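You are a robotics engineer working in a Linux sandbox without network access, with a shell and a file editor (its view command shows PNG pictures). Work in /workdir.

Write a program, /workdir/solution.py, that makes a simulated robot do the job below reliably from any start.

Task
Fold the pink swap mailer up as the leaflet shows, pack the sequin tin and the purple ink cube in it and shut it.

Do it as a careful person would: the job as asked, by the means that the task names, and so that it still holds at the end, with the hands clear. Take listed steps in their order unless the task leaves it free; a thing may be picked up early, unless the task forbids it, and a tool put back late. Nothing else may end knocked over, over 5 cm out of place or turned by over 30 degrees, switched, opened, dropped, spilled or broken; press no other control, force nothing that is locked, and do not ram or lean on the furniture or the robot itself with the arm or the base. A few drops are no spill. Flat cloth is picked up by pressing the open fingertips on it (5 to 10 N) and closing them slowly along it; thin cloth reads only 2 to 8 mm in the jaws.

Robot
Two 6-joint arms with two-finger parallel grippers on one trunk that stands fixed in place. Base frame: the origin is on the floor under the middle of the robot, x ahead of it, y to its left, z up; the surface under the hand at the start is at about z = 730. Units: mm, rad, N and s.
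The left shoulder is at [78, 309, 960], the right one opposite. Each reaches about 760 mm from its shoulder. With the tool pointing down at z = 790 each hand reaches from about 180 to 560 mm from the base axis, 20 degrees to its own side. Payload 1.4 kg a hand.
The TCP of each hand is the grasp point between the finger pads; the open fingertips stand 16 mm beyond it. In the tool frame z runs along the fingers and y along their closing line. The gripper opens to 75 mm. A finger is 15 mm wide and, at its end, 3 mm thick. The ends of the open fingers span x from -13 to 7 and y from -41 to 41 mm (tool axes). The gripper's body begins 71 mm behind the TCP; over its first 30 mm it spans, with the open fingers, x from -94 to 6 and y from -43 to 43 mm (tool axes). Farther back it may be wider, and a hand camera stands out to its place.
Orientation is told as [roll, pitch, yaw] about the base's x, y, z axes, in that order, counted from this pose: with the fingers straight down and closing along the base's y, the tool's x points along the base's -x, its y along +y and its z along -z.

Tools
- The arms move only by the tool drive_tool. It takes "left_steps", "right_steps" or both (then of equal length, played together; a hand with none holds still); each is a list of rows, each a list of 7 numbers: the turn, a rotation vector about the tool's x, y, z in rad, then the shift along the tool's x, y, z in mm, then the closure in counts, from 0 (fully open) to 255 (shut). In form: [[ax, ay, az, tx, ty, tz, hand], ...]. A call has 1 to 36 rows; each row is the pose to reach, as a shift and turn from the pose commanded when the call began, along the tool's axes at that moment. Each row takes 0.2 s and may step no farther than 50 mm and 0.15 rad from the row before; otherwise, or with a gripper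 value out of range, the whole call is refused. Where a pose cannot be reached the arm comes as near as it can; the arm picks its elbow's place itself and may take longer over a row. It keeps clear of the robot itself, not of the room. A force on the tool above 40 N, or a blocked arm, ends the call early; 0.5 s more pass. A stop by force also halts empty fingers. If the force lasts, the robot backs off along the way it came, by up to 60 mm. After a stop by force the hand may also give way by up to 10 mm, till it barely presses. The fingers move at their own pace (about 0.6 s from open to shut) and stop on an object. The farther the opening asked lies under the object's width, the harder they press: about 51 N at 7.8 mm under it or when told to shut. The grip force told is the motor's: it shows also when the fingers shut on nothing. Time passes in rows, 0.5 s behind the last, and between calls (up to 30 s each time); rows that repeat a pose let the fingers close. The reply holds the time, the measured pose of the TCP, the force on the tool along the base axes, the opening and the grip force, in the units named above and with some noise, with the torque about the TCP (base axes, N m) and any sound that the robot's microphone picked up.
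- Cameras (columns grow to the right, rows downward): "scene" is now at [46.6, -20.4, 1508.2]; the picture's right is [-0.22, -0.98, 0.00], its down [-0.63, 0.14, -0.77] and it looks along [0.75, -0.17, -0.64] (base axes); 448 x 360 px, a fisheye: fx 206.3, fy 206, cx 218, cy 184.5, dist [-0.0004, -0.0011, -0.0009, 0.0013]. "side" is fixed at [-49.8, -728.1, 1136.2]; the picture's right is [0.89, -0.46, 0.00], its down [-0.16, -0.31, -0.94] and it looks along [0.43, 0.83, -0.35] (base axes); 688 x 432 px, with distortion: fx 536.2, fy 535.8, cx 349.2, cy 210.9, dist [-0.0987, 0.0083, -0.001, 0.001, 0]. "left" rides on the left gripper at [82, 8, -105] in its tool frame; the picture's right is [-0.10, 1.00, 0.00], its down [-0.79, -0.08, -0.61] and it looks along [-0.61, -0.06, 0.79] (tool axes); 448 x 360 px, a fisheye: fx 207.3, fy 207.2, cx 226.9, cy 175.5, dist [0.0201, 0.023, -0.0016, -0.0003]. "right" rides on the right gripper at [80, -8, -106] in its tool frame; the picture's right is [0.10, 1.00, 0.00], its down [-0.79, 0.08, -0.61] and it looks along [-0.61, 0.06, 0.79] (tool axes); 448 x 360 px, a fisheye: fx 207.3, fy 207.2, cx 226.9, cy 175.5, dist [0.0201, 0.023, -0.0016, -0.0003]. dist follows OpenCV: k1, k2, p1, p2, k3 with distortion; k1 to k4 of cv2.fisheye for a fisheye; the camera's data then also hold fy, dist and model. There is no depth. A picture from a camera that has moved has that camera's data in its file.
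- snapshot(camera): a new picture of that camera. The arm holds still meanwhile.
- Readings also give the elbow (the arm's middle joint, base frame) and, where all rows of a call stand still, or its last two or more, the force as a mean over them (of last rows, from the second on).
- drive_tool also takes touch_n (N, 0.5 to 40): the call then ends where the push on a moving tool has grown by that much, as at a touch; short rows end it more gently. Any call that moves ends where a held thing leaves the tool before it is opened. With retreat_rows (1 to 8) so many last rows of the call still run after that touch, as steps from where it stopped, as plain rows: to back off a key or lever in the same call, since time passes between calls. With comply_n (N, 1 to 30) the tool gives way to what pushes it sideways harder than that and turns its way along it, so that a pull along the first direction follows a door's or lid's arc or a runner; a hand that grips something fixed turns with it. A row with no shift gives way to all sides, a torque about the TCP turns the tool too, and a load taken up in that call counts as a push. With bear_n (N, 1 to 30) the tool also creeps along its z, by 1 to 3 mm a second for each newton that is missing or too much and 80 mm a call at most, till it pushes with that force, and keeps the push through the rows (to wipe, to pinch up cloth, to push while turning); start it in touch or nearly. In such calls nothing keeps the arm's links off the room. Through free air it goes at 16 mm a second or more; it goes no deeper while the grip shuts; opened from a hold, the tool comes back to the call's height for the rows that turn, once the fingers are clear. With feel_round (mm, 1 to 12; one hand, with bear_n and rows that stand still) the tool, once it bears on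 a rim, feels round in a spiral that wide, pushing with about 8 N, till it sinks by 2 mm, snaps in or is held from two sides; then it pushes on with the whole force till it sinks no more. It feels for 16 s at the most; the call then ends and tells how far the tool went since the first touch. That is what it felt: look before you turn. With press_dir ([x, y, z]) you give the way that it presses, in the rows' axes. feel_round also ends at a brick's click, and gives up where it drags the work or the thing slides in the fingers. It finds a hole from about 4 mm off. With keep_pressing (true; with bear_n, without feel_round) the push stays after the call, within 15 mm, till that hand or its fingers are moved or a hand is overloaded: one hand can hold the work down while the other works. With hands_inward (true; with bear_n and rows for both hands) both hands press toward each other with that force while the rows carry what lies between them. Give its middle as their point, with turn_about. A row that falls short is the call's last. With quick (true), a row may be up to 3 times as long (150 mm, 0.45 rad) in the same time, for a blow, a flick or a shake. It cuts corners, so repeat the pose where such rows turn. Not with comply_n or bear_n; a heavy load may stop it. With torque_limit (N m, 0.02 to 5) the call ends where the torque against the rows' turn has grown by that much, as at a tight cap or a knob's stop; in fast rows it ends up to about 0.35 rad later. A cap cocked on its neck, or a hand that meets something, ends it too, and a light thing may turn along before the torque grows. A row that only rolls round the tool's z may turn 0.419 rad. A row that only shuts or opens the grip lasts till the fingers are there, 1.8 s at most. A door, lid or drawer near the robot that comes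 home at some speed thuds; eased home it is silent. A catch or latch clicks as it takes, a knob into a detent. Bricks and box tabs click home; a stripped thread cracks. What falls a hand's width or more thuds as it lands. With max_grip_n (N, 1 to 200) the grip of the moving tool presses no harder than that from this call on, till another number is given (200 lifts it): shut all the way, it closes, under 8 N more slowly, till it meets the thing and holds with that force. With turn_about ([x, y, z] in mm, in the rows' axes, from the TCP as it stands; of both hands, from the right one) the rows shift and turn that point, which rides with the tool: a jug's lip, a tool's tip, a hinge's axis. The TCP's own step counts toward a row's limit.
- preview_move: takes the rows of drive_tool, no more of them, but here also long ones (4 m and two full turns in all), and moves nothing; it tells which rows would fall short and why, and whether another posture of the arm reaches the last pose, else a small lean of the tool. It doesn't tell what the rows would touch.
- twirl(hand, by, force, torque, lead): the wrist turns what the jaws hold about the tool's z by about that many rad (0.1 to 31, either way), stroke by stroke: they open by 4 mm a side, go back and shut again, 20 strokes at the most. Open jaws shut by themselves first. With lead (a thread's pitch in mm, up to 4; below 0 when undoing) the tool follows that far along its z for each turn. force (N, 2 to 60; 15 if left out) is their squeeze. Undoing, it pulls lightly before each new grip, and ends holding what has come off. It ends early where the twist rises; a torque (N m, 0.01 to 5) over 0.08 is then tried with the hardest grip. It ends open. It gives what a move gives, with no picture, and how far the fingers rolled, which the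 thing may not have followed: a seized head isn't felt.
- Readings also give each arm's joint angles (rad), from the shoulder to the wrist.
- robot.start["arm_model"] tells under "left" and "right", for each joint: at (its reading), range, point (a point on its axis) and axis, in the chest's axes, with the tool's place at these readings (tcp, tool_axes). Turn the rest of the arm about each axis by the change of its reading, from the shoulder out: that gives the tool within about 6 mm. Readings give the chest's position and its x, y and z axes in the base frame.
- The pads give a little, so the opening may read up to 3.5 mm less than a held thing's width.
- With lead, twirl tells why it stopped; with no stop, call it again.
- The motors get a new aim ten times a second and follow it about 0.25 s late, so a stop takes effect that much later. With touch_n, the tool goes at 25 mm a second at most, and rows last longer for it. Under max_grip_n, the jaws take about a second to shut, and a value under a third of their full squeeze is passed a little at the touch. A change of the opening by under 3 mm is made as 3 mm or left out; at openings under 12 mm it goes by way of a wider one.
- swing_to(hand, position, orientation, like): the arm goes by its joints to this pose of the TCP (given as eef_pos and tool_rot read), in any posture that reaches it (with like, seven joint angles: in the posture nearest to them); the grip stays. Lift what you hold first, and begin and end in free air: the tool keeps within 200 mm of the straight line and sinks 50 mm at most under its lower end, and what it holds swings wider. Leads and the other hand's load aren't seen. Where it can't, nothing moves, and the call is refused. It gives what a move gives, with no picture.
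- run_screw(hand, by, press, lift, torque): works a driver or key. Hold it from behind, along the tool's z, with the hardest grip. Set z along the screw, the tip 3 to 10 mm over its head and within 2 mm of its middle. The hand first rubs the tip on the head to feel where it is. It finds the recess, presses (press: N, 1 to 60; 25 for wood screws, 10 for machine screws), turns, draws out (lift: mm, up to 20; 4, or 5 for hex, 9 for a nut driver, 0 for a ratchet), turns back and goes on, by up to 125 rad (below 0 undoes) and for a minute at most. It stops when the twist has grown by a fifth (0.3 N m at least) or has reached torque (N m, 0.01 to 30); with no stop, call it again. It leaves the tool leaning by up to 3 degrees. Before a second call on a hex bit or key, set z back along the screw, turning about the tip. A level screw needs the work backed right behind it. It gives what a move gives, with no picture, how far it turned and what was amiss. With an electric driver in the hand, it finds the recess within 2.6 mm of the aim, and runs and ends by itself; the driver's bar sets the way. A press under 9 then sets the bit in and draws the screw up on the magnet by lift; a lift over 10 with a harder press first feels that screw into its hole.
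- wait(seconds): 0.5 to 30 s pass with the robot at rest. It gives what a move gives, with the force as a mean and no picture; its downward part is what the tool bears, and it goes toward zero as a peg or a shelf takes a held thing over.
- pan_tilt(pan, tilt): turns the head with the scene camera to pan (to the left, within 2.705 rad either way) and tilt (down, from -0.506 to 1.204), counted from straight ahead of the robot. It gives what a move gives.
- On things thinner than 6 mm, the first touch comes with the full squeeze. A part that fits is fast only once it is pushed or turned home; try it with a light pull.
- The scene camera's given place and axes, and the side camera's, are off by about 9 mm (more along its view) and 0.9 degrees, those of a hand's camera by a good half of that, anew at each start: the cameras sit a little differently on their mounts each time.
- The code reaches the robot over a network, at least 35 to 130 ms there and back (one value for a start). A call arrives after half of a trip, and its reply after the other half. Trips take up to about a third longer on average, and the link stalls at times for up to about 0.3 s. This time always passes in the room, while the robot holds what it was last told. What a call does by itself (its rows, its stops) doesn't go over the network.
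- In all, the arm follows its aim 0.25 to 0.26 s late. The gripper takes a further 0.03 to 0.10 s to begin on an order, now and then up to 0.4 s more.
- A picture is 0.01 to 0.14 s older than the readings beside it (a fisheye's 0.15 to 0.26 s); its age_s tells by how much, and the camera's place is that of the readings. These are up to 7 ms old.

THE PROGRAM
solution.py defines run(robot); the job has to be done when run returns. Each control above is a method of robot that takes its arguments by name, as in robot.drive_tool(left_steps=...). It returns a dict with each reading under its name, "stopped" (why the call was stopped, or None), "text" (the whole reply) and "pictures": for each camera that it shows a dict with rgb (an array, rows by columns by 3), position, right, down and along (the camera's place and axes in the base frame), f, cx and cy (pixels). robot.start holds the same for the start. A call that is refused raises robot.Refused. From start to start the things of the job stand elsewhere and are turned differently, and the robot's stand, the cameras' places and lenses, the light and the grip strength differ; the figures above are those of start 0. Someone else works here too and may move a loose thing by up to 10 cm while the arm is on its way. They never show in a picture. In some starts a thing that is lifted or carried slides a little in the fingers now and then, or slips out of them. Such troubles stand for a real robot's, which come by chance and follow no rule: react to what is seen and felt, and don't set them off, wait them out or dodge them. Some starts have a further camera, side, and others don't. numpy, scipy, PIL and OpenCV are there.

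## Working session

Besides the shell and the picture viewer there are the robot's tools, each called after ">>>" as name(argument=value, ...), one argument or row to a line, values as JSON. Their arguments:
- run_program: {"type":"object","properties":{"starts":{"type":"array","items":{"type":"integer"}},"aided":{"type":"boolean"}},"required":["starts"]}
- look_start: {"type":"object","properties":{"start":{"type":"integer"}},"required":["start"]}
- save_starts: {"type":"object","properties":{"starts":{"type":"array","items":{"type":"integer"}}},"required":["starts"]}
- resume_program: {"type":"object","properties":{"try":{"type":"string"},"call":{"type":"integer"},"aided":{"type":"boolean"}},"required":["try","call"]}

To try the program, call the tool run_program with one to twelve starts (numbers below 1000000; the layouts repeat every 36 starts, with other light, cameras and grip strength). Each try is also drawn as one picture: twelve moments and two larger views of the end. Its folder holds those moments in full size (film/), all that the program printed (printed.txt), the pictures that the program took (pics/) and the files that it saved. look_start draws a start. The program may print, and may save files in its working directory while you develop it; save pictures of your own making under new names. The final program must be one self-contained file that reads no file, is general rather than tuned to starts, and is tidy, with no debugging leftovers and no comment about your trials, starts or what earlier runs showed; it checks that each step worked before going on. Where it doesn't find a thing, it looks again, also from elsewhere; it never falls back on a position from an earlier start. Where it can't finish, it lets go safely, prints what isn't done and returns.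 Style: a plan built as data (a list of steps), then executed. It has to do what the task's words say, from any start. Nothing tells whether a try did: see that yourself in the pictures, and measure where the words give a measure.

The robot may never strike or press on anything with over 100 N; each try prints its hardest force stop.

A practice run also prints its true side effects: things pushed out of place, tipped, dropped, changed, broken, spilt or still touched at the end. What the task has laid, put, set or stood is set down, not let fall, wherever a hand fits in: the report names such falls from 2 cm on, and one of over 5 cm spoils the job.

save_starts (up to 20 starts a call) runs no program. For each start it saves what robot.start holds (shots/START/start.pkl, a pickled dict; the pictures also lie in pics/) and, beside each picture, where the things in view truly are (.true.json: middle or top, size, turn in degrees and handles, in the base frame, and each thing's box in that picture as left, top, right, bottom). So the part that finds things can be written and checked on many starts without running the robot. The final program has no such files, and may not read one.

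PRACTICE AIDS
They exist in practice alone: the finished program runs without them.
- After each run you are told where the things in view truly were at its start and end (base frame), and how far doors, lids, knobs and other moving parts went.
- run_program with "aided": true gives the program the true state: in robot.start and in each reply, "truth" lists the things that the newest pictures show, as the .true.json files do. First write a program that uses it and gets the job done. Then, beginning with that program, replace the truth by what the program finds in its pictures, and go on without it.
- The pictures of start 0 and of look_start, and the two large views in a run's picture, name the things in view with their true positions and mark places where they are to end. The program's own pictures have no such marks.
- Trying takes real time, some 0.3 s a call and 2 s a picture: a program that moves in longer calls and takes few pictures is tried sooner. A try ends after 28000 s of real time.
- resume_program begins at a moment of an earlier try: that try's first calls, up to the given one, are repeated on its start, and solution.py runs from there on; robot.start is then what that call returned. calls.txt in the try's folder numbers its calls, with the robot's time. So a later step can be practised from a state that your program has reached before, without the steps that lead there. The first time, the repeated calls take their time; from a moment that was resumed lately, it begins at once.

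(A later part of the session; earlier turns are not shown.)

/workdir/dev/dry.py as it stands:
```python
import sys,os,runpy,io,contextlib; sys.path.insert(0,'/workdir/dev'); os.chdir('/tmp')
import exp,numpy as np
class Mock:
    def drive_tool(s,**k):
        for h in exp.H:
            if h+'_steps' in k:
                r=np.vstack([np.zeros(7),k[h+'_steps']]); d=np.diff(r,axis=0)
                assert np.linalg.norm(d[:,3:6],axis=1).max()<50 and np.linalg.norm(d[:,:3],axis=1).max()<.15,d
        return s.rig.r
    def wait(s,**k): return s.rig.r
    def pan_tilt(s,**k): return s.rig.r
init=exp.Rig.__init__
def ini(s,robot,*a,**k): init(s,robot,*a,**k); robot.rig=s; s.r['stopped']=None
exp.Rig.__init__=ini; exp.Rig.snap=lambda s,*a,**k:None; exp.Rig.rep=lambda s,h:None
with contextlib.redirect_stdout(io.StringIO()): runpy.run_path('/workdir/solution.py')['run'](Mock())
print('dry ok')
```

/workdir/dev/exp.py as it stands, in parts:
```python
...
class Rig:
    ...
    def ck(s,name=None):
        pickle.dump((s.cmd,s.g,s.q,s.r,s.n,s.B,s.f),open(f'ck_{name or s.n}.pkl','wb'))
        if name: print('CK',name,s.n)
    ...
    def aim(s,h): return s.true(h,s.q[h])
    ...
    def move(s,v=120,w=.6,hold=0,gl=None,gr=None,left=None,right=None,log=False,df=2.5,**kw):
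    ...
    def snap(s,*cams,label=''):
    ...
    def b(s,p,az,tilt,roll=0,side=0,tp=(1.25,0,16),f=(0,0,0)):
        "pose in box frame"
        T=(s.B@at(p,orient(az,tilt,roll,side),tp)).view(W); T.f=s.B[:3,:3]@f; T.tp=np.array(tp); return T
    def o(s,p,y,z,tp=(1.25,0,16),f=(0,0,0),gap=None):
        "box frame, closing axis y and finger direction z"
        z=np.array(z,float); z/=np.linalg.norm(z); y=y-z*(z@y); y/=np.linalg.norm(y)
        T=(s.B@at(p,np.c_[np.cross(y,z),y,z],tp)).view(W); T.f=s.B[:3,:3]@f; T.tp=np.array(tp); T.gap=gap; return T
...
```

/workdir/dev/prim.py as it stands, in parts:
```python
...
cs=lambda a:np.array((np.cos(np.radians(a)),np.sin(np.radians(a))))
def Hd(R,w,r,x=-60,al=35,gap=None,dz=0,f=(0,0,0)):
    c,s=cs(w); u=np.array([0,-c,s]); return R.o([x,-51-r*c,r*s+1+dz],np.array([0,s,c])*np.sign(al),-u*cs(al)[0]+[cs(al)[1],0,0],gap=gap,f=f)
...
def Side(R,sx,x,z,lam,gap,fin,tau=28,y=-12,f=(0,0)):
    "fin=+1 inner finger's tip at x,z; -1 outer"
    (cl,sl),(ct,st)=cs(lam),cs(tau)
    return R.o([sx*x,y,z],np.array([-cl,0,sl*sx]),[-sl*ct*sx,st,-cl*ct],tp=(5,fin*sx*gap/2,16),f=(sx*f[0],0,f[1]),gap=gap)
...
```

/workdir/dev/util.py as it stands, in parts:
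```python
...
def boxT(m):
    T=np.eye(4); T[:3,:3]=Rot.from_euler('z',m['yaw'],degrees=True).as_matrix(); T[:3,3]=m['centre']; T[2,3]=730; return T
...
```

View /workdir/dev/sheet.jpg

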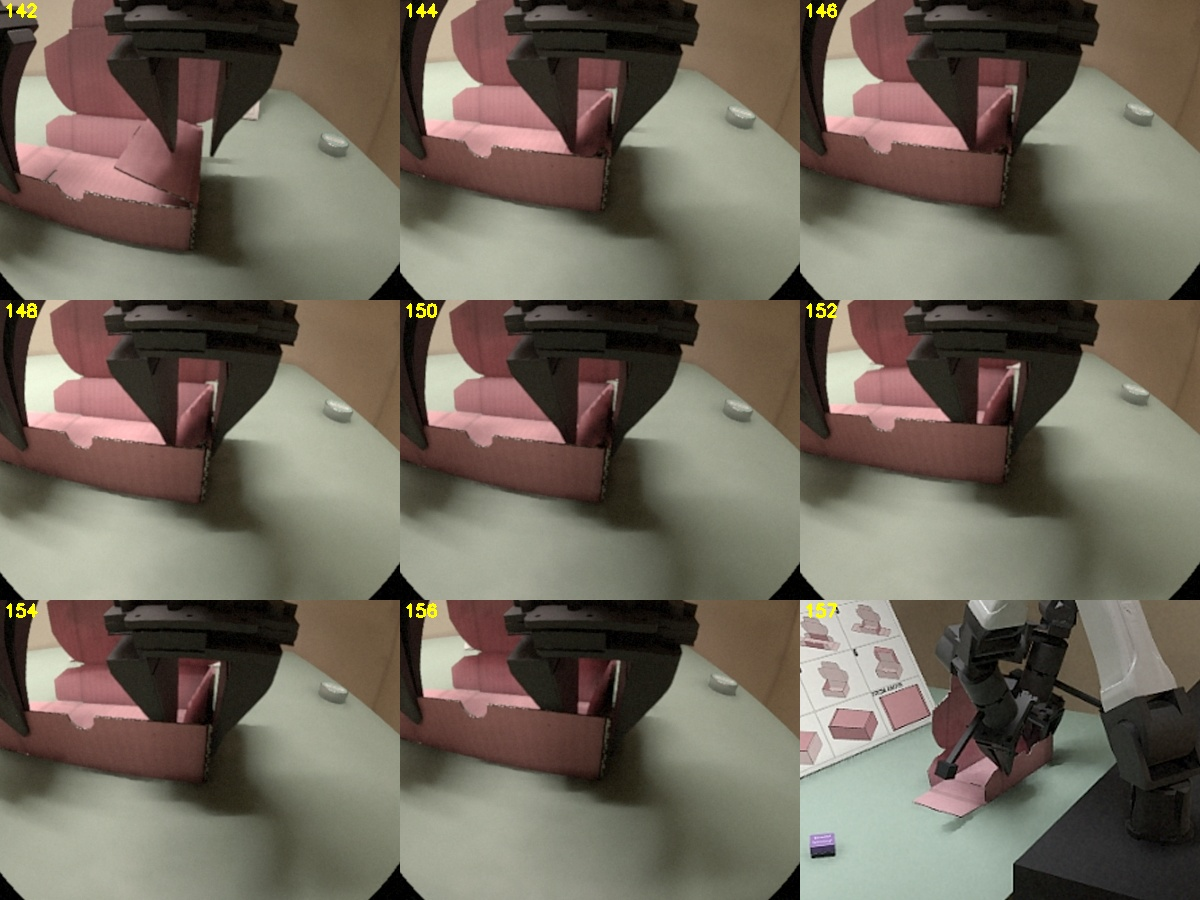

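```bash
cd /workdir && cat > solution.py <<'E'
import sys; sys.path.insert(0,'/workdir/dev')
from prim import *
def run(robot):
    R=Rig(robot,8,('041_start8',140)); h='right'
    S=lambda *a,**k:Side(R,1,*a,y=0,**k)
    R.move(right=[S(62,72,30,25,1,f=(-1.5,-.7)),S(52,58,0,25,1,f=(-1.5,-1.5)),S(52,48,0,31,1,f=(-.5,-2.5))],v=40,hold=20,log=True); R.snap(h)
    R.move(right=[S(82,27,0,25,-1,f=(0,-2)),S(82,27,0,25,-1,f=(0,-10))],v=30,log=True); R.snap(h)
    for i in range(4):
        R.wait(12); R.snap(h)
    R.move(right=[S(82,20,0,18,-1,f=(0,-4))],v=30,log=True); R.snap(h)
    R.wait(12); R.snap(h)
    R.move(right=[S(78.5,20,0,3,0,f=(0,-2))],hold=5,log=True); R.snap(h)
E
python3 dev/dry.py
```

```text
dry ok
```

>>> resume_program(
  try="041_start8",
  call=140,
  aided=true,
)

```text
start 8: the program ran to its end; ended at 313 s after 18 calls; force stops 0; side effects: swap box front is still touched; swap box right side is still touched; swap box right inner is still touched; picture: runs/043_start8/film.png
truly, at the start (base frame, mm): pink swap mailer middle [347.0, 42.0, 731.0], turned -96.0 degrees; sequin tin middle [397.0, -184.0, 739.0], turned -117.0 degrees; pink swap mailer inside top [351.0, 42.0, 732.0], turned -96.0 degrees; purple ink cube middle [545.0, 195.0, 739.0], turned 31.0 degrees; pink swap mailer right inner wall middle [331.0, -114.0, 731.0], turned to -0.0 degrees (shut 90.0, open 0.0); pink swap mailer right wall top middle [334.0, -88.0, 731.0], turned to -0.0 degrees (shut 90.0, open 0.0); pink swap mailer right outer wall middle [336.0, -62.0, 731.0], turned to -0.0 degrees (shut 90.0, open 0.0); pink swap mailer left inner wall middle [363.0, 198.0, 731.0], turned to -0.0 degrees (shut 90.0, open 0.0); pink swap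 mailer left wall top middle [360.0, 173.0, 731.0], turned to -0.0 degrees (shut 90.0, open 0.0); pink swap mailer right front ear middle [264.0, -50.0, 731.0], turned to -0.0 degrees (shut 90.0, open 0.0); pink swap mailer left outer wall middle [357.0, 147.0, 731.0], turned to -0.0 degrees (shut 90.0, open 0.0); pink swap mailer left front ear middle [284.0, 149.0, 731.0], turned to -0.0 degrees (shut 90.0, open 0.0); pink swap mailer right back ear middle [410.0, -65.0, 731.0], turned to 0.0 degrees (shut 90.0, open 0.0); pink swap mailer left back ear middle [430.0, 134.0, 731.0], turned to 0.0 degrees (shut 90.0, open 0.0); pink swap mailer front wall middle [273.0, 50.0, 731.0], turned to 0.0 degrees (shut 90.0, open 0.0); pink swap mailer right lid wing middle [488.0, -63.0, 731.0], turned to 0.0 degrees (shut 90.0, open 0.0)
truly, at the end (base frame, mm): pink swap mailer middle [445.0, -5.0, 735.0], turned -91.0 degrees; sequin tin middle [561.0, -282.0, 739.0], turned -117.0 degrees; pink swap mailer inside top [449.0, -5.0, 736.0], turned -91.0 degrees; purple ink cube middle [499.0, 342.0, 739.0], turned 42.0 degrees; pink swap mailer right front ear middle [413.0, -83.0, 759.0], turned to 89.9 degrees (shut 90.0, open 0.0); pink swap mailer right outer wall middle [444.0, -85.0, 760.0], turned to 90.5 degrees (shut 90.0, open 0.0); pink swap mailer right inner wall middle [444.0, -81.0, 764.0], turned to 124.9 degrees (shut 90.0, open 0.0); pink swap mailer left front ear middle [393.0, 96.0, 755.0], turned to 0.1 degrees (shut 90.0, open 0.0); pink swap mailer right wall top middle [444.0, -82.0, 786.0], turned to 54.6 degrees (shut 90.0, open 0.0); pink swap mailer right back ear middle [477.0, -83.0, 762.0], turned to 89.9 degrees (shut 90.0, open 0.0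); pink swap mailer front wall middle [392.0, -4.0, 758.0], turned to 87.3 degrees (shut 90.0, open 0.0); pink swap mailer left outer wall middle [446.0, 100.0, 733.0], turned to 0.6 degrees (shut 90.0, open 0.0); pink swap mailer left wall top middle [446.0, 126.0, 733.0], turned to -0.0 degrees (shut 90.0, open 0.0); pink swap mailer back wall middle [499.0, -5.0, 759.0], turned to 80.5 degrees (shut 90.0, open 0.0); pink swap mailer right lid wing middle [496.0, -94.0, 835.0], turned to 0.2 degrees (shut 90.0, open 0.0); pink swap mailer left inner wall middle [446.0, 152.0, 732.0], turned to -0.0 degrees (shut 90.0, open 0.0)
truly, parts that move: pink swap mailer right inner wall turns from 90 (shut) to 0 (open) degrees: -0 at the start, -0 to 124.9 on the way, 124.9 at the end; pink swap mailer right wall top turns from 90 (shut) to 0 (open) degrees: -0 at the start, -0 to 59.2 on the way, 54.6 at the end; pink swap mailer right outer wall turns from 90 (shut) to 0 (open) degrees: -0 at the start, -0 to 90.5 on the way, 90.5 at the end; pink swap mailer left inner wall turns from 90 (shut) to 0 (open) degrees: -0 at the start, -0 to -0 on the way, -0 at the end; pink swap mailer left wall top turns from 90 (shut) to 0 (open) degrees: -0 at the start, -0 to -0 on the way, -0 at the end; pink swap mailer right front ear turns from 90 (shut) to 0 (open) degrees: -0 at the start, -0 to 90.1 on the way, 89.9 at the end; pink swap mailer left outer wall turns from 90 (shut) to 0 (open) degrees: -0 at the start, -0 to 0.6 on the way, 0.6 at the end; pink swap mailer left front ear turns from 90 (shut) to 0 (open) degrees: -0 at the start, -0 to 0.1 on the way, 0.1 at the end
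  r aim [52.  0. 48.] dev [-2.3 -1.8  1.7] [-0.2  0.5  0.2] F [ 0.6 -0.3  2.7] gap 30.5
142  ([442.0, 2.0, 731.0], -90.0, 0) BW=72 FW=87 L=16 RBE=99 RFE=90 RIW=34 ROW=90 RWT=59
  r aim [82.  0. 27.] dev [-1.1 -0.9 -1.2] [-0.4  0.3 -0.2] F [ 1.1 -0.5  9.3] gap 24.0
144  ([443.0, 2.0, 731.0], -90.0, 0) BW=72 FW=87 RBE=92 RFE=89 RIW=104 ROW=90 RWT=36
146  ([442.0, 1.0, 731.0], -90.0, 0) BW=76 FW=87 RBE=89 RFE=89 RIW=109 ROW=89 RWT=42
148  ([440.0, -1.0, 731.0], -91.0, 0) BW=78 FW=87 RBE=89 RFE=89 RIW=110 ROW=89 RWT=49
150  ([440.0, -1.0, 731.0], -91.0, 0) BW=79 FW=87 RBE=89 RFE=89 RIW=110 ROW=89 RWT=52
152  ([440.0, -1.0, 731.0], -91.0, 0) BW=79 FW=87 RBE=89 RFE=89 RIW=110 ROW=89 RWT=52
  r aim [82.  0. 20.] dev [  3.4 -15.1 -15.6] [-3.7 -0.7  0.7] F [-1.4 -0.4 -0.6] gap 17.8
154  ([441.0, -2.0, 732.0], -91.0, 1) BW=79 FW=87 RBE=89 RFE=89 RIW=114 ROW=89 RWT=52
156  ([441.0, -3.0, 732.0], -91.0, 1) BW=80 FW=87 RBE=89 RFE=89 RIW=114 ROW=89 RWT=52
  r aim [78.5 -0.  20. ] dev [  2.5 -12.3 -12.4] [-2.7 -0.8  0.6] F [-2.1 -0.  -0.4] gap 5.8
158  ([445.0, -5.0, 735.0], -91.0, 1) BW=80 FW=87 RBE=89 RFE=89 RIW=124 ROW=90 RWT=54
```

```bash
cd /workdir
cat > solution.py <<'E'
import sys; sys.path.insert(0,'/workdir/dev')
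from prim import *
def run(robot):
    R=Rig(robot,8,('043_start8',158)); h='right'
    R.B=boxT(dict(yaw=-91,centre=[442,-3,731]))
    S=lambda *a,**k:Side(R,1,*a,y=-10,**k)
    R.move(right=[S(79.5,7,0,4,0,f=(0,-1))],hold=2,log=True); R.snap(h)
    R.move(left=[Hd(R,88,24,gap=20),Hd(R,88,75,gap=20)]); R.snap(h)
    G=lambda w,x,r,gap,f=0:R.o([x,51+r*cs(w)[0],r*cs(w)[1]],np.array([0,cs(w)[1],-cs(w)[0]]),[cs(50)[1],-cs(50)[0]*cs(w)[0],-cs(50)[0]*cs(w)[1]],gap=gap,f=(0,-f,0))
    R.move(left=[R.o([-150,0,70],np.array([0,1.,0]),[.7,0,-.7],gap=30),G(80,-150,50,30),G(80,-72,32,30)]); R.snap('left')
    R.move(left=[G(80,-72,32,0)],hold=3); R.snap('left')
    R.move(left=[G(84,-72,32,0,2)],hold=3,log=True); R.snap(*H)
    R.move(left=[G(88,-72,32,0,4)],hold=3,log=True); R.snap(*H)
E
python3 dev/dry.py; cat > /tmp/t1.py <<'E'
import sys; sys.path.insert(0,'/workdir/dev')
from prim import *
R=Rig(None,8,('043_start8',158))
print((inv(R.B)@R.aim('left')).round(2), R.q)
print((inv(R.B)@R.aim('right')).round(2))
E
python3 /tmp/t1.py
```

```text
dry ok
[[ -0.82  -0.02   0.57 -72.15]
 [ -0.     1.     0.02 -57.93]
 [ -0.57   0.02  -0.82  38.83]
 [  0.     0.     0.     1.  ]] {'left': array([ 0.45,  0.65,  1.92,  0.34,  0.97, -1.14]), 'right': array([0.58, 0.65, 1.89, 0.17, 1.84, 0.55])}
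[[ 0.   -1.   -0.   76.56]
 [-0.88 -0.    0.47 -7.13]
 [-0.47  0.   -0.88 36.48]
 [ 0.    0.    0.    1.  ]]
```

```bash
cd /workdir && sed -i 's/-72,32/-90,27/g; s/G(80,-150,50,30)/G(80,-160,35,30)/; s/\[-150,0,70\]/[-165,0,60]/' solution.py && python3 dev/dry.py
```

```text
dry ok
```

>>> resume_program(
  try="043_start8",
  call=158,
  aided=true,
)

```text
start 8: the program ran to its end; ended at 323 s after 14 calls; force stops 0; side effects: swap box is still touched; swap box left back ear is still touched; swap box right side is still touched; swap box right inner is still touched; swap box left dust is still touched; picture: runs/044_start8/film.png
truly, at the start (base frame, mm): pink swap mailer middle [347.0, 42.0, 731.0], turned -96.0 degrees; sequin tin middle [397.0, -184.0, 739.0], turned -117.0 degrees; pink swap mailer inside top [351.0, 42.0, 732.0], turned -96.0 degrees; purple ink cube middle [545.0, 195.0, 739.0], turned 31.0 degrees; pink swap mailer right inner wall middle [331.0, -114.0, 731.0], turned to -0.0 degrees (shut 90.0, open 0.0); pink swap mailer right wall top middle [334.0, -88.0, 731.0], turned to -0.0 degrees (shut 90.0, open 0.0); pink swap mailer right outer wall middle [336.0, -62.0, 731.0], turned to -0.0 degrees (shut 90.0, open 0.0); pink swap mailer left inner wall middle [363.0, 198.0, 731.0], turned to -0.0 degrees (shut 90.0, open 0.0); pink swap mailer left wall top middle [360.0, 173.0, 731.0], turned to -0.0 degrees (shut 90.0, open 0.0); pink swap mailer right front ear middle [264.0, -50.0, 731.0], turned to -0.0 degrees (shut 90.0, open 0.0); pink swap mailer left outer wall middle [357.0, 147.0, 731.0], turned to -0.0 degrees (shut 90.0, open 0.0); pink swap mailer left front ear middle [284.0,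 149.0, 731.0], turned to -0.0 degrees (shut 90.0, open 0.0); pink swap mailer right back ear middle [410.0, -65.0, 731.0], turned to 0.0 degrees (shut 90.0, open 0.0); pink swap mailer left back ear middle [430.0, 134.0, 731.0], turned to 0.0 degrees (shut 90.0, open 0.0); pink swap mailer front wall middle [273.0, 50.0, 731.0], turned to 0.0 degrees (shut 90.0, open 0.0); pink swap mailer right lid wing middle [488.0, -63.0, 731.0], turned to 0.0 degrees (shut 90.0, open 0.0)
truly, at the end (base frame, mm): pink swap mailer middle [451.0, -21.0, 731.0], turned -95.0 degrees; sequin tin middle [561.0, -282.0, 739.0], turned -117.0 degrees; pink swap mailer inside top [455.0, -21.0, 732.0], turned -95.0 degrees; purple ink cube middle [499.0, 342.0, 739.0], turned 42.0 degrees; pink swap mailer right front ear middle [414.0, -97.0, 755.0], turned to 90.0 degrees (shut 90.0, open 0.0); pink swap mailer right outer wall middle [445.0, -101.0, 755.0], turned to 90.5 degrees (shut 90.0, open 0.0); pink swap mailer right inner wall middle [445.0, -97.0, 758.0], turned to 123.7 degrees (shut 90.0, open 0.0); pink swap mailer left back ear middle [512.0, 75.0, 753.0], turned to 1.8 degrees (shut 90.0, open 0.0); pink swap mailer right wall top middle [445.0, -99.0, 780.0], turned to 55.8 degrees (shut 90.0, open 0.0); pink swap mailer left wall top middle [461.0, 110.0, 732.0], turned to -0.0 degrees (shut 90.0, open 0.0); pink swap mailer left outer wall middle [459.0, 84.0, 731.0], turned to 0.6 degrees (shut 90.0, open 0.0); pink swap mailer left lid wing middle [508.0, 65.0, 830.0], turned to -1.0 degrees (shut 90.0, open 0.0); pink swap mailer left inner wall middle [463.0, 135.0, 732.0], turned to -0.0 degrees (shut 90.0, open 0.0); pink swap mailer front wall middle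 [398.0, -17.0, 755.0], turned to 84.9 degrees (shut 90.0, open 0.0); pink swap mailer right lid wing middle [494.0, -115.0, 830.0], turned to 0.2 degrees (shut 90.0, open 0.0); pink swap mailer back wall middle [505.0, -25.0, 755.0], turned to 83.0 degrees (shut 90.0, open 0.0)
truly, parts that move: pink swap mailer right inner wall turns from 90 (shut) to 0 (open) degrees: -0 at the start, -0 to 124.9 on the way, 123.7 at the end; pink swap mailer right wall top turns from 90 (shut) to 0 (open) degrees: -0 at the start, -0 to 59.2 on the way, 55.8 at the end; pink swap mailer right outer wall turns from 90 (shut) to 0 (open) degrees: -0 at the start, -0 to 90.5 on the way, 90.5 at the end; pink swap mailer left inner wall turns from 90 (shut) to 0 (open) degrees: -0 at the start, -0 to -0 on the way, -0 at the end; pink swap mailer left wall top turns from 90 (shut) to 0 (open) degrees: -0 at the start, -0 to -0 on the way, -0 at the end; pink swap mailer right front ear turns from 90 (shut) to 0 (open) degrees: -0 at the start, -0 to 90.1 on the way, 90 at the end; pink swap mailer left outer wall turns from 90 (shut) to 0 (open) degrees: -0 at the start, -0 to 0.6 on the way, 0.6 at the end; pink swap mailer left front ear turns from 90 (shut) to 0 (open) degrees: -0 at the start, -0 to 0.1 on the way, 0.1 at the end
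  r aim [ 79.5 -10.    7. ] dev [-1.9 -1.6 -2. ] [-1.1  0.2  0.8] F [-0.8  0.6 -0.9] gap 6.0
160  ([446.0, -2.0, 733.0], -90.0, 1) BW=80 FW=87 RBE=90 RFE=89 RIW=124 ROW=90 RWT=54
162  ([446.0, -2.0, 734.0], -90.0, 1) BW=80 FW=87 RBE=90 RFE=89 RIW=124 ROW=90 RWT=55
164  ([448.0, -13.0, 732.0], -92.0, 0) FW=87 LBE=-1 LLW=3 RBE=90 RFE=90 RIW=124 ROW=90 RWT=55
166  ([453.0, -19.0, 731.0], -95.0, 0) BW=80 FW=87 LBE=4 LLW=-6 RFE=90 RIW=124 ROW=90 RWT=55
  l aim [-90.   53.8  26.9] dev [-15.2  -5.1   4.6] [-3.1 -0.2  2.4] F [-4.3 -1.2  0.9] gap 1.0
169  ([454.0, -20.0, 731.0], -96.0, 0) BW=81 FW=87 LBE=3 LLW=-5 RFE=90 RIW=124 ROW=90 RWT=55
  l aim [-90.   51.9  27. ] dev [-18.9 -10.    2.5] [-5.3 -0.3  3.2] F [-6.2  1.2  5.6] gap 1.0
172  ([451.0, -21.0, 731.0], -95.0, 0) BW=83 FW=84 LBE=1 LLW=-1 RFE=90 RIW=123 ROW=90 RWT=55
```

View /workdir/dev/sheet.jpg

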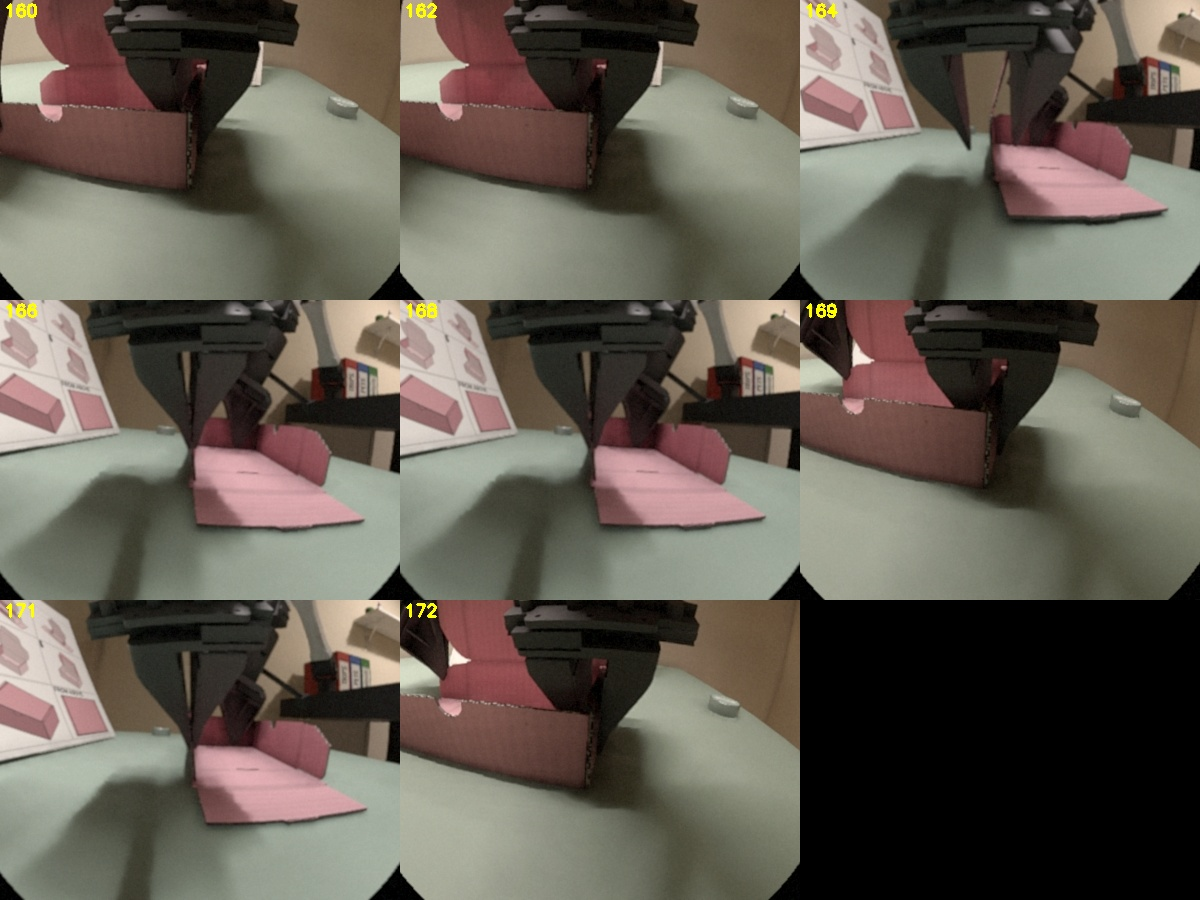

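```bash
cd /workdir && cat > solution.py <<'E'
import sys; sys.path.insert(0,'/workdir/dev')
from prim import *
def run(robot):
    R=Rig(robot,8,('044_start8',172)); h='right'
    for g in (12,9,4,12,4):
        R.move(gr=255*(1-g/75),hold=8); R.snap(h)
E
python3 dev/dry.py
```

```text
dry ok
```

>>> resume_program(
  try="044_start8",
  call=172,
  aided=true,
)

```text
start 8: the program ran to its end; ended at 336 s after 10 calls; force stops 0; side effects: swap box is still touched; swap box left back ear is still touched; swap box right side is still touched; swap box right inner is still touched; swap box left dust is still touched; picture: runs/045_start8/film.png
truly, at the start (base frame, mm): pink swap mailer middle [347.0, 42.0, 731.0], turned -96.0 degrees; sequin tin middle [397.0, -184.0, 739.0], turned -117.0 degrees; pink swap mailer inside top [351.0, 42.0, 732.0], turned -96.0 degrees; purple ink cube middle [545.0, 195.0, 739.0], turned 31.0 degrees; pink swap mailer right inner wall middle [331.0, -114.0, 731.0], turned to -0.0 degrees (shut 90.0, open 0.0); pink swap mailer right wall top middle [334.0, -88.0, 731.0], turned to -0.0 degrees (shut 90.0, open 0.0); pink swap mailer right outer wall middle [336.0, -62.0, 731.0], turned to -0.0 degrees (shut 90.0, open 0.0); pink swap mailer left inner wall middle [363.0, 198.0, 731.0], turned to -0.0 degrees (shut 90.0, open 0.0); pink swap mailer left wall top middle [360.0, 173.0, 731.0], turned to -0.0 degrees (shut 90.0, open 0.0); pink swap mailer right front ear middle [264.0, -50.0, 731.0], turned to -0.0 degrees (shut 90.0, open 0.0); pink swap mailer left outer wall middle [357.0, 147.0, 731.0], turned to -0.0 degrees (shut 90.0, open 0.0); pink swap mailer left front ear middle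 [284.0, 149.0, 731.0], turned to -0.0 degrees (shut 90.0, open 0.0); pink swap mailer right back ear middle [410.0, -65.0, 731.0], turned to 0.0 degrees (shut 90.0, open 0.0); pink swap mailer left back ear middle [430.0, 134.0, 731.0], turned to 0.0 degrees (shut 90.0, open 0.0); pink swap mailer front wall middle [273.0, 50.0, 731.0], turned to 0.0 degrees (shut 90.0, open 0.0); pink swap mailer right lid wing middle [488.0, -63.0, 731.0], turned to 0.0 degrees (shut 90.0, open 0.0)
truly, at the end (base frame, mm): pink swap mailer middle [447.0, -29.0, 731.0], turned -94.0 degrees; sequin tin middle [561.0, -282.0, 739.0], turned -117.0 degrees; pink swap mailer inside top [451.0, -30.0, 732.0], turned -94.0 degrees; purple ink cube middle [499.0, 342.0, 739.0], turned 42.0 degrees; pink swap mailer right front ear middle [409.0, -105.0, 757.0], turned to 90.0 degrees (shut 90.0, open 0.0); pink swap mailer right outer wall middle [441.0, -110.0, 755.0], turned to 90.5 degrees (shut 90.0, open 0.0); pink swap mailer right inner wall middle [442.0, -106.0, 758.0], turned to 125.5 degrees (shut 90.0, open 0.0); pink swap mailer left back ear middle [508.0, 67.0, 753.0], turned to 0.4 degrees (shut 90.0, open 0.0); pink swap mailer right wall top middle [441.0, -107.0, 780.0], turned to 54.0 degrees (shut 90.0, open 0.0); pink swap mailer right back ear middle [473.0, -110.0, 756.0], turned to 90.0 degrees (shut 90.0, open 0.0); pink swap mailer left wall top middle [457.0, 102.0, 732.0], turned to -0.0 degrees (shut 90.0, open 0.0); pink swap mailer left lid wing middle [503.0, 57.0, 830.0], turned to -1.5 degrees (shut 90.0, open 0.0); pink swap mailer left outer wall middle [455.0, 75.0, 731.0], turned to 0.6 degrees (shut 90.0, open 0.0); pink swap mailer left inner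 wall middle [459.0, 127.0, 732.0], turned to -0.0 degrees (shut 90.0, open 0.0); pink swap mailer front wall middle [393.0, -25.0, 754.0], turned to 80.9 degrees (shut 90.0, open 0.0); pink swap mailer right lid wing middle [489.0, -123.0, 830.0], turned to 0.2 degrees (shut 90.0, open 0.0)
truly, parts that move: pink swap mailer right inner wall turns from 90 (shut) to 0 (open) degrees: -0 at the start, -0 to 125.5 on the way, 125.5 at the end; pink swap mailer right wall top turns from 90 (shut) to 0 (open) degrees: -0 at the start, -0 to 55.8 on the way, 54 at the end; pink swap mailer right outer wall turns from 90 (shut) to 0 (open) degrees: -0 at the start, -0 to 90.6 on the way, 90.5 at the end; pink swap mailer left inner wall turns from 90 (shut) to 0 (open) degrees: -0 at the start, -0 to -0 on the way, -0 at the end; pink swap mailer left wall top turns from 90 (shut) to 0 (open) degrees: -0 at the start, -0 to -0 on the way, -0 at the end; pink swap mailer right front ear turns from 90 (shut) to 0 (open) degrees: -0 at the start, -0 to 90.4 on the way, 90 at the end; pink swap mailer left outer wall turns from 90 (shut) to 0 (open) degrees: -0 at the start, -0 to 0.6 on the way, 0.6 at the end; pink swap mailer left front ear turns from 90 (shut) to 0 (open) degrees: -0 at the start, -0 to 0.1 on the way, 0.1 at the end
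174  ([449.0, -26.0, 731.0], -95.0, 0) BW=83 FW=80 LBE=1 LLW=-1 RBE=90 RFE=90 RIW=124 ROW=90 RWT=50
176  ([448.0, -28.0, 731.0], -95.0, 0) FW=80 LLW=-1 RBE=90 RFE=90 RIW=124 ROW=90 RWT=54
178  ([448.0, -28.0, 731.0], -94.0, 0) FW=80 LLW=-1 RBE=89 RFE=89 RIW=125 ROW=90 RWT=54
180  ([447.0, -30.0, 731.0], -94.0, 0) BW=84 FW=80 LLW=-1 RBE=90 RFE=90 RIW=122 ROW=90 RWT=50
182  ([447.0, -29.0, 731.0], -94.0, 0) FW=80 LLW=-1 RBE=90 RFE=90 RIW=125 ROW=90 RWT=54
```

```bash
cd /workdir
ls runs/038_start8 runs/039_start8; head -c 1500 runs/038_start8/calls.txt; echo; cat runs/038_start8/printed.txt; cat runs/039_start8/printed.txt
```

```text
runs/038_start8:
calls.txt
ck_100.pkl
ck_101.pkl
ck_103.pkl
ck_82.pkl
ck_83.pkl
ck_84.pkl
ck_86.pkl
ck_87.pkl
ck_89.pkl
ck_90.pkl
ck_92.pkl
ck_93.pkl
ck_95.pkl
ck_96.pkl
ck_98.pkl
ck_over.pkl
film
film.png
pics
printed.txt
solution.py

runs/039_start8:
calls.txt
ck_104.pkl
ck_105.pkl
ck_106.pkl
ck_107.pkl
ck_108.pkl
ck_109.pkl
ck_111.pkl
ck_112.pkl
ck_114.pkl
ck_115.pkl
ck_116.pkl
ck_118.pkl
ck_119.pkl
ck_120.pkl
ck_121.pkl
ck_122.pkl
ck_123.pkl
ck_125.pkl
ck_B.pkl
film
film.png
pics
printed.txt
solution.py
1 2.9 s drive_tool
2 4.8 s drive_tool
3 6.0 s drive_tool
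4 7.2 s drive_tool
5 8.3 s drive_tool
6 9.4 s drive_tool
7 10.6 s drive_tool
8 11.8 s drive_tool
9 11.8 s snapshot
10 11.9 s snapshot
11 13.9 s drive_tool
12 13.9 s snapshot
13 14.0 s snapshot
14 15.7 s drive_tool
15 15.8 s snapshot
16 15.9 s snapshot
17 16.8 s drive_tool
18 20.2 s drive_tool
19 20.3 s snapshot
20 23.0 s drive_tool
21 24.9 s drive_tool
22 29.1 s drive_tool
23 29.2 s snapshot
24 31.2 s drive_tool
25 34.0 s drive_tool
26 34.9 s drive_tool
27 35.0 s snapshot
28 37.6 s drive_tool
29 42.4 s drive_tool
30 43.9 s drive_tool
31 48.5 s drive_tool
32 51.6 s drive_tool
33 53.3 s drive_tool
34 54.5 s drive_tool
35 54.6 s snapshot
36 58.6 s drive_tool
37 65.9 s drive_tool
38 65.9 s snapshot
39 67.6 s drive_tool
40 75.0 s drive_tool
41 75.1 s snapshot
42 75.1 s snapshot
43 75.2 s snapshot
44 76.6 s drive_tool
45 83.9 s drive_tool
46 83.9 s snapshot
47 84.0 s snapshot
48 86.0 s drive_tool
49 89.2 s drive_tool
50 91.6 s drive_tool
51 94.4 s drive_tool
52 94.5 s snapshot
53 94.5 s snapshot
54 96.3 s drive_tool
55 96.3 s snapshot
56 96.4 s snapshot
57 98.6 s drive_tool
58 100.2 s drive_tool
59 100.2 s snapshot
60 102.0 s drive_tool
61 102.0 s snapshot
62 102.1 s snapshot
63 109.0 s drive_tool
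64 112.2 s drive_tool
65 112.3 s snapshot
66 112.3 s snapshot
67 114.4 s drive_tool
68 117.2 s drive_tool
69 117.3 s snapshot
70 117.3 s snapshot
71 119.0 s drive_tool
72 119.0 s snapshot
73 123.7 s drive_tool
74 126.7 s drive_tool

NEAR line 10 [146. 197.  99. 234.  -0.]
  r aim [ 64. -40.   3.] dev [-0.7 -2.5 -5.1] [-1.1  0.1 -0.2] F [ 1.  -0.9 12.5] gap 0.0
86  ([394.0, -12.0, 731.0], 0.0, 0) BW=34 FW=16 L=18 TF=-1
  l aim [58.  50.7 39.1] dev [-2.1  0.8 -2.3] [-0.3  0.2 -0.1] F [-1.8  2.2 -1.1] gap 0.0
89  ([394.0, -12.0, 731.0], 0.0, 0) BW=92 FW=16 L=18 TF=-1
  l aim [58.  31.7 33.8] dev [-0.8  2.3 -1.3] [ 0.5 -0.3 -0.3] F [-1.9  1.9  1.2] gap 0.0
92  ([394.0, -12.0, 731.0], 0.0, 0) BW=120 FW=16 L=18 TF=-1
  l aim [58.  25.3 29.1] dev [-0.7  1.2 -1.1] [ 0.  -0.6 -0.2] F [1.8 1.1 0. ] gap 0.0
95  ([394.0, -12.0, 731.0], 0.0, 0) BW=134 FW=16 L=18 TF=-1
  l aim [58.  21.6 25.3] dev [-1.2  2.5  0.2] [ 0.2 -0.1 -0.3] F [-2.2  2.5  2.7] gap 0.0
98  ([394.0, -12.0, 731.0], 0.0, 0) BW=137 FW=16 L=13 LBE=-1 RBE=-1 TF=-1
100  ([394.0, -12.0, 731.0], 0.0, 0) BW=137 FW=16 L=13 LBE=-1 RBE=-1 TF=-1
103  ([394.0, -12.0, 731.0], 0.0, 0) BW=82 FW=16 L=16 LBE=-1 RBE=-1 TF=-1
CK over 103
NEAR line 10 [378. 121. 172. 238.   8.]
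  r aim [ 68. -51.  25.] dev [-1.6 13.   5.3] [ 2.6  0.8 -0.3] F [0.1 1.1 3.5] gap 1.5
114  ([450.0, 0.0, 731.0], -78.0, 0) BW=78 FW=53 L=16 RBE=-1 ROW=1 TF=-1
118  ([449.0, 0.0, 731.0], -78.0, 0) FW=49 RBE=-1 ROW=1 TF=-1
120  ([449.0, 0.0, 731.0], -78.0, 0) BW=78 FW=49 L=16 LBE=-1 ROW=1 TF=-1
  l aim [-60.  -51.4  25. ] dev [-0.6  2.1  2.1] [ 1.  -0.1  0.3] F [-0.4 -0.8  0.9] gap 1.5
125  ([443.0, -2.0, 732.0], -90.0, 0) BW=76 FW=87 L=16 LBE=-1
CK B 125
```

```bash
cd /workdir && for n in 036 037 038 039; do echo "# $n"; tail -n +3 runs/${n}_start8/solution.py; done; cat runs/034_start8/printed.txt | tail -14
```

```text
# 036
cs=lambda a:np.array((np.cos(np.radians(a)),np.sin(np.radians(a))))
def run(robot):
    R=Rig(robot,8,('027_start8',43))
    R.drag([0,170],[0,-70],(385,-50,18)); R.B=boxT(dict(yaw=5,centre=[386,-40,0])); R.snap('left','right'); R.ck('flat')
    Q=lambda x,y,z,f=0:R.b([x,y,z],70,38,f=(0,0,-f))
    P=lambda y,z,f=(0,0,0),t=2:R.b([0,y,z],-90,t,90,tp=(1.25,18.4,16),f=f)
    R.move(left=[P(246,30)],right=[Q(0,62,40)],gl=128,gr=255)
    R.move(right=[Q(0,62,3),Q(0,62,3,20)],v=60)
    R.move(left=[P(246,12),P(246,0),P(246,0,(0,0,-3)),P(240.5,0,(0,-4,-3))],v=40,log=True)
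    def A(a,N=4,T=.45,r=141):
        c,s=cs(a); return P(240.4-r+r*c,r*s,(0,-N*c-T*s,-N*s+T*c))
    R.move(left=[A(a) for a in (0,3,10,20,30,40,48)],v=100,log=True); R.snap('left','right')
    R.move(left=[A(48,0,0),A(45,0,0,160),P(255,70)],df=9); R.snap('left','right')
    def G(hinge,a,d=10,p=0): return R.b([0,*(hinge+d*cs(a)+[0,.75])],-90,90-a,90,f=(0,*p*cs(a+8)))
    h=np.array([99,0])+99.5*cs(10)
    R.move(left=[G(h+[45,10],35)],gl=85)
    R.move(left=[G(h+[30,1],35),G(h+[0,1],35)],v=50,log=True); R.snap('left')
    R.move(gl=255,hold=4,log=True); R.snap('left','right'); R.ck('tuck')
    R.move(right=[Q(0,62,3),Q(0,62,20),Q(0,-70,20),Q(0,-70,3),Q(0,-70,3,20)],v=80)
    def C(f,b,l,t,p=0): return G(np.array([-51,0])+102*cs(f)+48*cs(f+b)+99.5*cs(f+b+l),f+b+l+t,p=p)
    R.move(left=[C(5,12,12,10),C(30,8,5,0,2),C(45,8,5,0,3),C(58,8,3,0,4)],log=True); R.snap('left','right')
    R.move(left=[C(45,10,8,0),C(30,20,8,0),C(10,30,8,0)],log=True)
    R.move(right=[Q(0,-70,3),Q(0,-60,40)],left=[C(5,30,8,0),C(0,35,8,0)]); R.snap('left','right')
    R.move(right=[Q(0,-15,20),Q(0,-15,3),Q(0,-15,3,20)],v=80)
    R.move(left=[C(0,55,12,0,3),C(0,72,12,-5,4),C(0,88,12,-12,4)],log=True); R.snap('left','right')
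    R.move(left=[C(0,70,10,-5),C(0,45,10,0)],log=True)
    R.move(gl=100,hold=2); T=R.aim('left'); R.move(left=[T@pose([0,0,-60],np.eye(3))]); R.snap('left','right')
# 037
cs=lambda a:np.array((np.cos(np.radians(a)),np.sin(np.radians(a))))
def run(robot):
    R=Rig(robot,8,('036_start8',70)); R.B=boxT(dict(yaw=0,centre=[395,-10,0]))
    Q=lambda x,y,z,f=0:R.b([x,y,z],70,38,f=(0,0,-f))
    def G(hinge,a,d=10,p=0): return R.b([0,*(hinge+d*cs(a)+[0,.75])],-90,90-a,90,f=(0,*p*cs(a+8)))
    def C(f,b,l,t,p=0): return G(np.array([-51,0])+102*cs(f)+48*cs(f+b)+99.5*cs(f+b+l),f+b+l+t,p=p)
    R.move(left=[C(0,5,15,15)]); R.snap('right')
    R.move(right=[Q(0,10,30),Q(0,10,3),Q(0,10,3,20)],v=80)
    R.move(left=[C(0,30,12,0,2),C(0,55,12,0,3),C(0,72,12,-5,4),C(0,88,12,-12,4)],log=True); R.snap('left','right')
    R.move(left=[C(0,70,10,-5),C(0,45,10,0)],log=True)
    R.move(gl=100,hold=2); T=R.aim('left'); R.move(left=[T@pose([0,0,-60],np.eye(3))]); R.snap('left','right'); R.ck('back')
    def F(w,r,off=0,x=68,lean=None,f=(0,0,0)):
        c,s=cs(w); return R.b([x,-51-r*c,r*s+1],90,90-w if lean is None else lean,-90,tp=(1.25,off,16),f=f)
    R.move(right=[Q(0,10,3),Q(0,0,50),F(25,80,-15,lean=55)]); R.move(gr=153,gl=255)
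    R.move(right=[F(2,58,-15,lean=55),F(4,33,-15,lean=55)],v=40); R.snap('right')
    R.move(right=[F(35,24)],gr=255,hold=3,v=30,log=True); R.snap('right')
    def S(w,r=38,off=3,lean=45,k=1):
        c,s=cs(w); F=k*(20+.75*w)/r; return R.b([58,51+r*c+off*s,r*s-off*c+1],-90,lean,90,f=(0,-F*s,F*c))
    R.move(left=[R.b([58,230,120],-90,55,90),R.b([58,215,20],-90,58,90),S(25,r=55,lean=58,k=0)]); R.snap('left','right')
    B=R.B
    for ws in ((45,60,80,95),(110,125,137),(145,)):
        R.move(left=[S(w,lean=np.interp(w,[60,130],[58,35])) for w in ws],right=[F(35,24,f=(0,2,-2)) for w in ws],log=True); R.snap('left','right'); R.B=B
    R.wait(20); R.snap('right'); R.B=B
    R.move(left=[S(120,k=.3),S(90,k=0),S(70,r=70,k=0,lean=55),R.b([58,200,60],-90,50,90)],right=[F(35,24)]*4); R.snap('left','right'); R.ck('over')
# 038
cs=lambda a:np.array((np.cos(np.radians(a)),np.sin(np.radians(a))))
def run(robot):
    R=Rig(robot,8,('037_start8',81))
    Q=lambda x,y,z,f=0:R.b([x,y,z],70,38,f=(0,0,-f))
    Q2=lambda x,y,z,f=0,g=0:R.b([x,y,z],90,52,-90,f=(0,g,-f))
    def S(w,r=38,off=3,lean=45,k=1):
        c,s=cs(w); F=k*(20+.75*w)/r; return R.b([58,51+r*c+off*s,r*s-off*c+1],-90,lean,90,f=(0,-F*s,F*c))
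    R.move(right=[Q(0,10,3),Q(0,0,40),Q2(64,-40,20),Q2(64,-40,3),Q2(64,-40,3,12)],log=True); R.move(gl=255)
    R.move(left=[R.b([58,230,120],-90,55,90),R.b([58,215,20],-90,58,90),S(25,r=55,lean=58,k=0)]); R.snap('left','right')
    B=R.B
    for ws in ((45,60,80,95),(110,125),(137,),(145,)):
        R.move(left=[S(w,lean=np.interp(w,[60,130],[58,35])) for w in ws],log=True); R.snap('left','right'); R.B=B
    R.wait(20); R.snap('right'); R.B=B
    R.move(left=[S(120,k=.3),S(90,k=0),S(70,r=70,k=0,lean=55),R.b([58,200,60],-90,50,90)]); R.snap('left','right'); R.ck('over')
# 039
cs=lambda a:np.array((np.cos(np.radians(a)),np.sin(np.radians(a))))
def run(robot):
    R=Rig(robot,8,('038_start8',103))
    Q2=lambda x,y,z,f=0,g=0:R.b([x,y,z],90,52,-90,f=(0,g,-f))
    def F(w,r,off=0,x=68,lean=None,f=(0,0,0)):
        c,s=cs(w); return R.b([x,-51-r*c,r*s+1],90,90-w if lean is None else lean,-90,tp=(1.25,off,16),f=f)
    R.move(left=R.nat('left',[330,300,150],15))
    R.move(right=[Q2(64,-40,3),Q2(64,-50,40),F(25,80,-15,lean=55)]); R.move(gr=153)
    R.move(right=[F(2,58,-15,lean=55),F(4,33,-15,lean=55)],v=40)
    R.move(right=[F(35,24)],gr=255,hold=3,v=30)
    R.move(right=[F(w,24) for w in (55,75)])
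    P=[F(80,24)]; B0=R.B; B1=boxT(dict(yaw=-78,centre=[440,0,0]))
    for t,w in zip((.15,.3,.45,.6,.6,.6,.8,1),(90,90,90,90,90,90,90,90)): R.B=lerp(B0,B1,t); P.append(F(w,24,f=(0,0,-1)))
    R.move(right=P,log=True,hold=20); R.move(right=[F(70,24),F(55,24)]); R.snap('right','left')
    R.move(gr=100,hold=2); T=R.aim('right'); R.move(right=[T@pose([0,0,-50],np.eye(3)),R.nat('right',[350,-200,120],20)]); R.snap('right','left')
    def Hd(w,r,x=-60,al=35,gap=None,dz=0):
        c,s=cs(w); u=np.array([0,-c,s]); return R.o([x,-51-r*c,r*s+1+dz],np.array([0,s,c]),-u*cs(al)[0]+[cs(al)[1],0,0],gap=gap)
    R.move(left=[Hd(56,80,gap=40),Hd(56,24)]); R.snap('left')
    R.move(gl=255,hold=3); R.move(left=[Hd(75,24)]); R.B=boxT(dict(yaw=-90,centre=[440,0,0])); R.move(left=[Hd(89,24)],log=True); R.snap('left','right'); R.ck('B')
  r aim [ 25.  -50.6  40.1] dev [ 0.2 -1.2 -1.1] [-0.1 -0.1  0.1] F [-0.4 -2.9 -0.5] gap 0.0
88  ([388.0, -3.0, 732.0], -15.0, 1) FW=90 RFE=9
  r aim [ 25.  -41.8  39. ] dev [-0.7 -1.9 -1. ] [0.  0.  0.1] F [-1.4 -4.   1.4] gap 0.0
90  ([388.0, -3.0, 731.0], -15.0, 0) FW=101 RFE=9
  r aim [ 25.  -34.1  36.3] dev [ 0.8 -5.8 -1.4] [-0.5  0.3 -0.1] F [-2.1 -5.6  3.7] gap 0.0
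92  ([388.0, -3.0, 731.0], -15.0, 0) FW=108 RFE=8 ROW=-1 RWT=1
  r aim [ 25.  -25.5  30.7] dev [ 0.2 -4.7 -2.6] [-0.8  0.2  0.1] F [-1.4 -2.4  2. ] gap 0.0
94  ([388.0, -2.0, 731.0], -15.0, 0) FW=125 RFE=1 RWT=1
  r aim [ 25.  -18.7  23.1] dev [ 0.8 -5.9 -0.9] [-0.8  0.1 -0.3] F [-1.3 -3.7  4.9] gap 0.0
96  ([388.0, -2.0, 731.0], -15.0, 0) FW=139 LFE=-3 RFE=-2 RWT=1
  r aim [ 25.  -12.8   9.4] dev [ 0.1 -8.8  6.5] [-1.2  1.1 -0.2] F [-0.9 -7.4 13.6] gap 0.0
98  ([388.0, -2.0, 731.0], -15.0, 0) FW=149 LFE=-22 RFE=-22 RWT=1
  r aim [ 25.  -73.1  33.3] dev [ 1.2  0.2 -4.1] [-0.2  0.3 -0.4] F [1.  0.3 0. ] gap 0.0
101  ([388.0, -2.0, 731.0], -15.0, 0) FW=78 LFE=-10 RFE=-8 RWT=1
```

```bash
cd /workdir && cat > solution.py <<'E'
import sys; sys.path.insert(0,'/workdir/dev')
from prim import *
def run(robot):
    R=Rig(robot,8,('038_start8',95))
    Q2=lambda x,y,z,f=0,g=0:R.b([x,y,z],90,52,-90,f=(0,g,-f))
    def S(w,r=38,off=3,lean=45,k=1,f=None):
        c,s=cs(w); F=k*(20+.75*w)/r; return R.b([58,51+r*c+off*s,r*s-off*c+1],-90,lean,90,f=f or (0,-F*s,F*c))
    def F(w,r,off=0,x=68,lean=None,f=(0,0,0)):
        c,s=cs(w); return R.b([x,-51-r*c,r*s+1],90,90-w if lean is None else lean,-90,tp=(1.25,off,16),f=f)
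    B=R.B
    R.move(left=[S(137,lean=30,f=(0,-.5,-4))],log=True)
    R.move(right=[Q2(64,-40,3),Q2(64,-50,12),Q2(64,-110,25),F(25,80,-15,lean=55)]); R.snap('right'); R.B=B
    R.move(left=[S(145,lean=25,f=(0,-.5,-5)),S(153,lean=20,f=(0,-1,-7))],log=True); R.snap('right'); R.B=B
    R.move(left=[S(153,lean=20,f=(0,-2,-10))],log=True); R.snap('right'); R.B=B
    R.wait(20); R.snap('right','left'); R.B=B
    R.move(left=[S(140,lean=30,f=(0,0,-2)),S(120,f=(0,0,-1.5)),S(90,k=0),S(70,r=70,k=0,lean=55),R.b([58,200,60],-90,50,90)]); R.snap('left','right'); R.ck('over')
    R.wait(30); R.snap('right')
E
python3 dev/dry.py
```

```text
dry okNEAR line 12 [ 65. 194. 172.  93.   8.]
```

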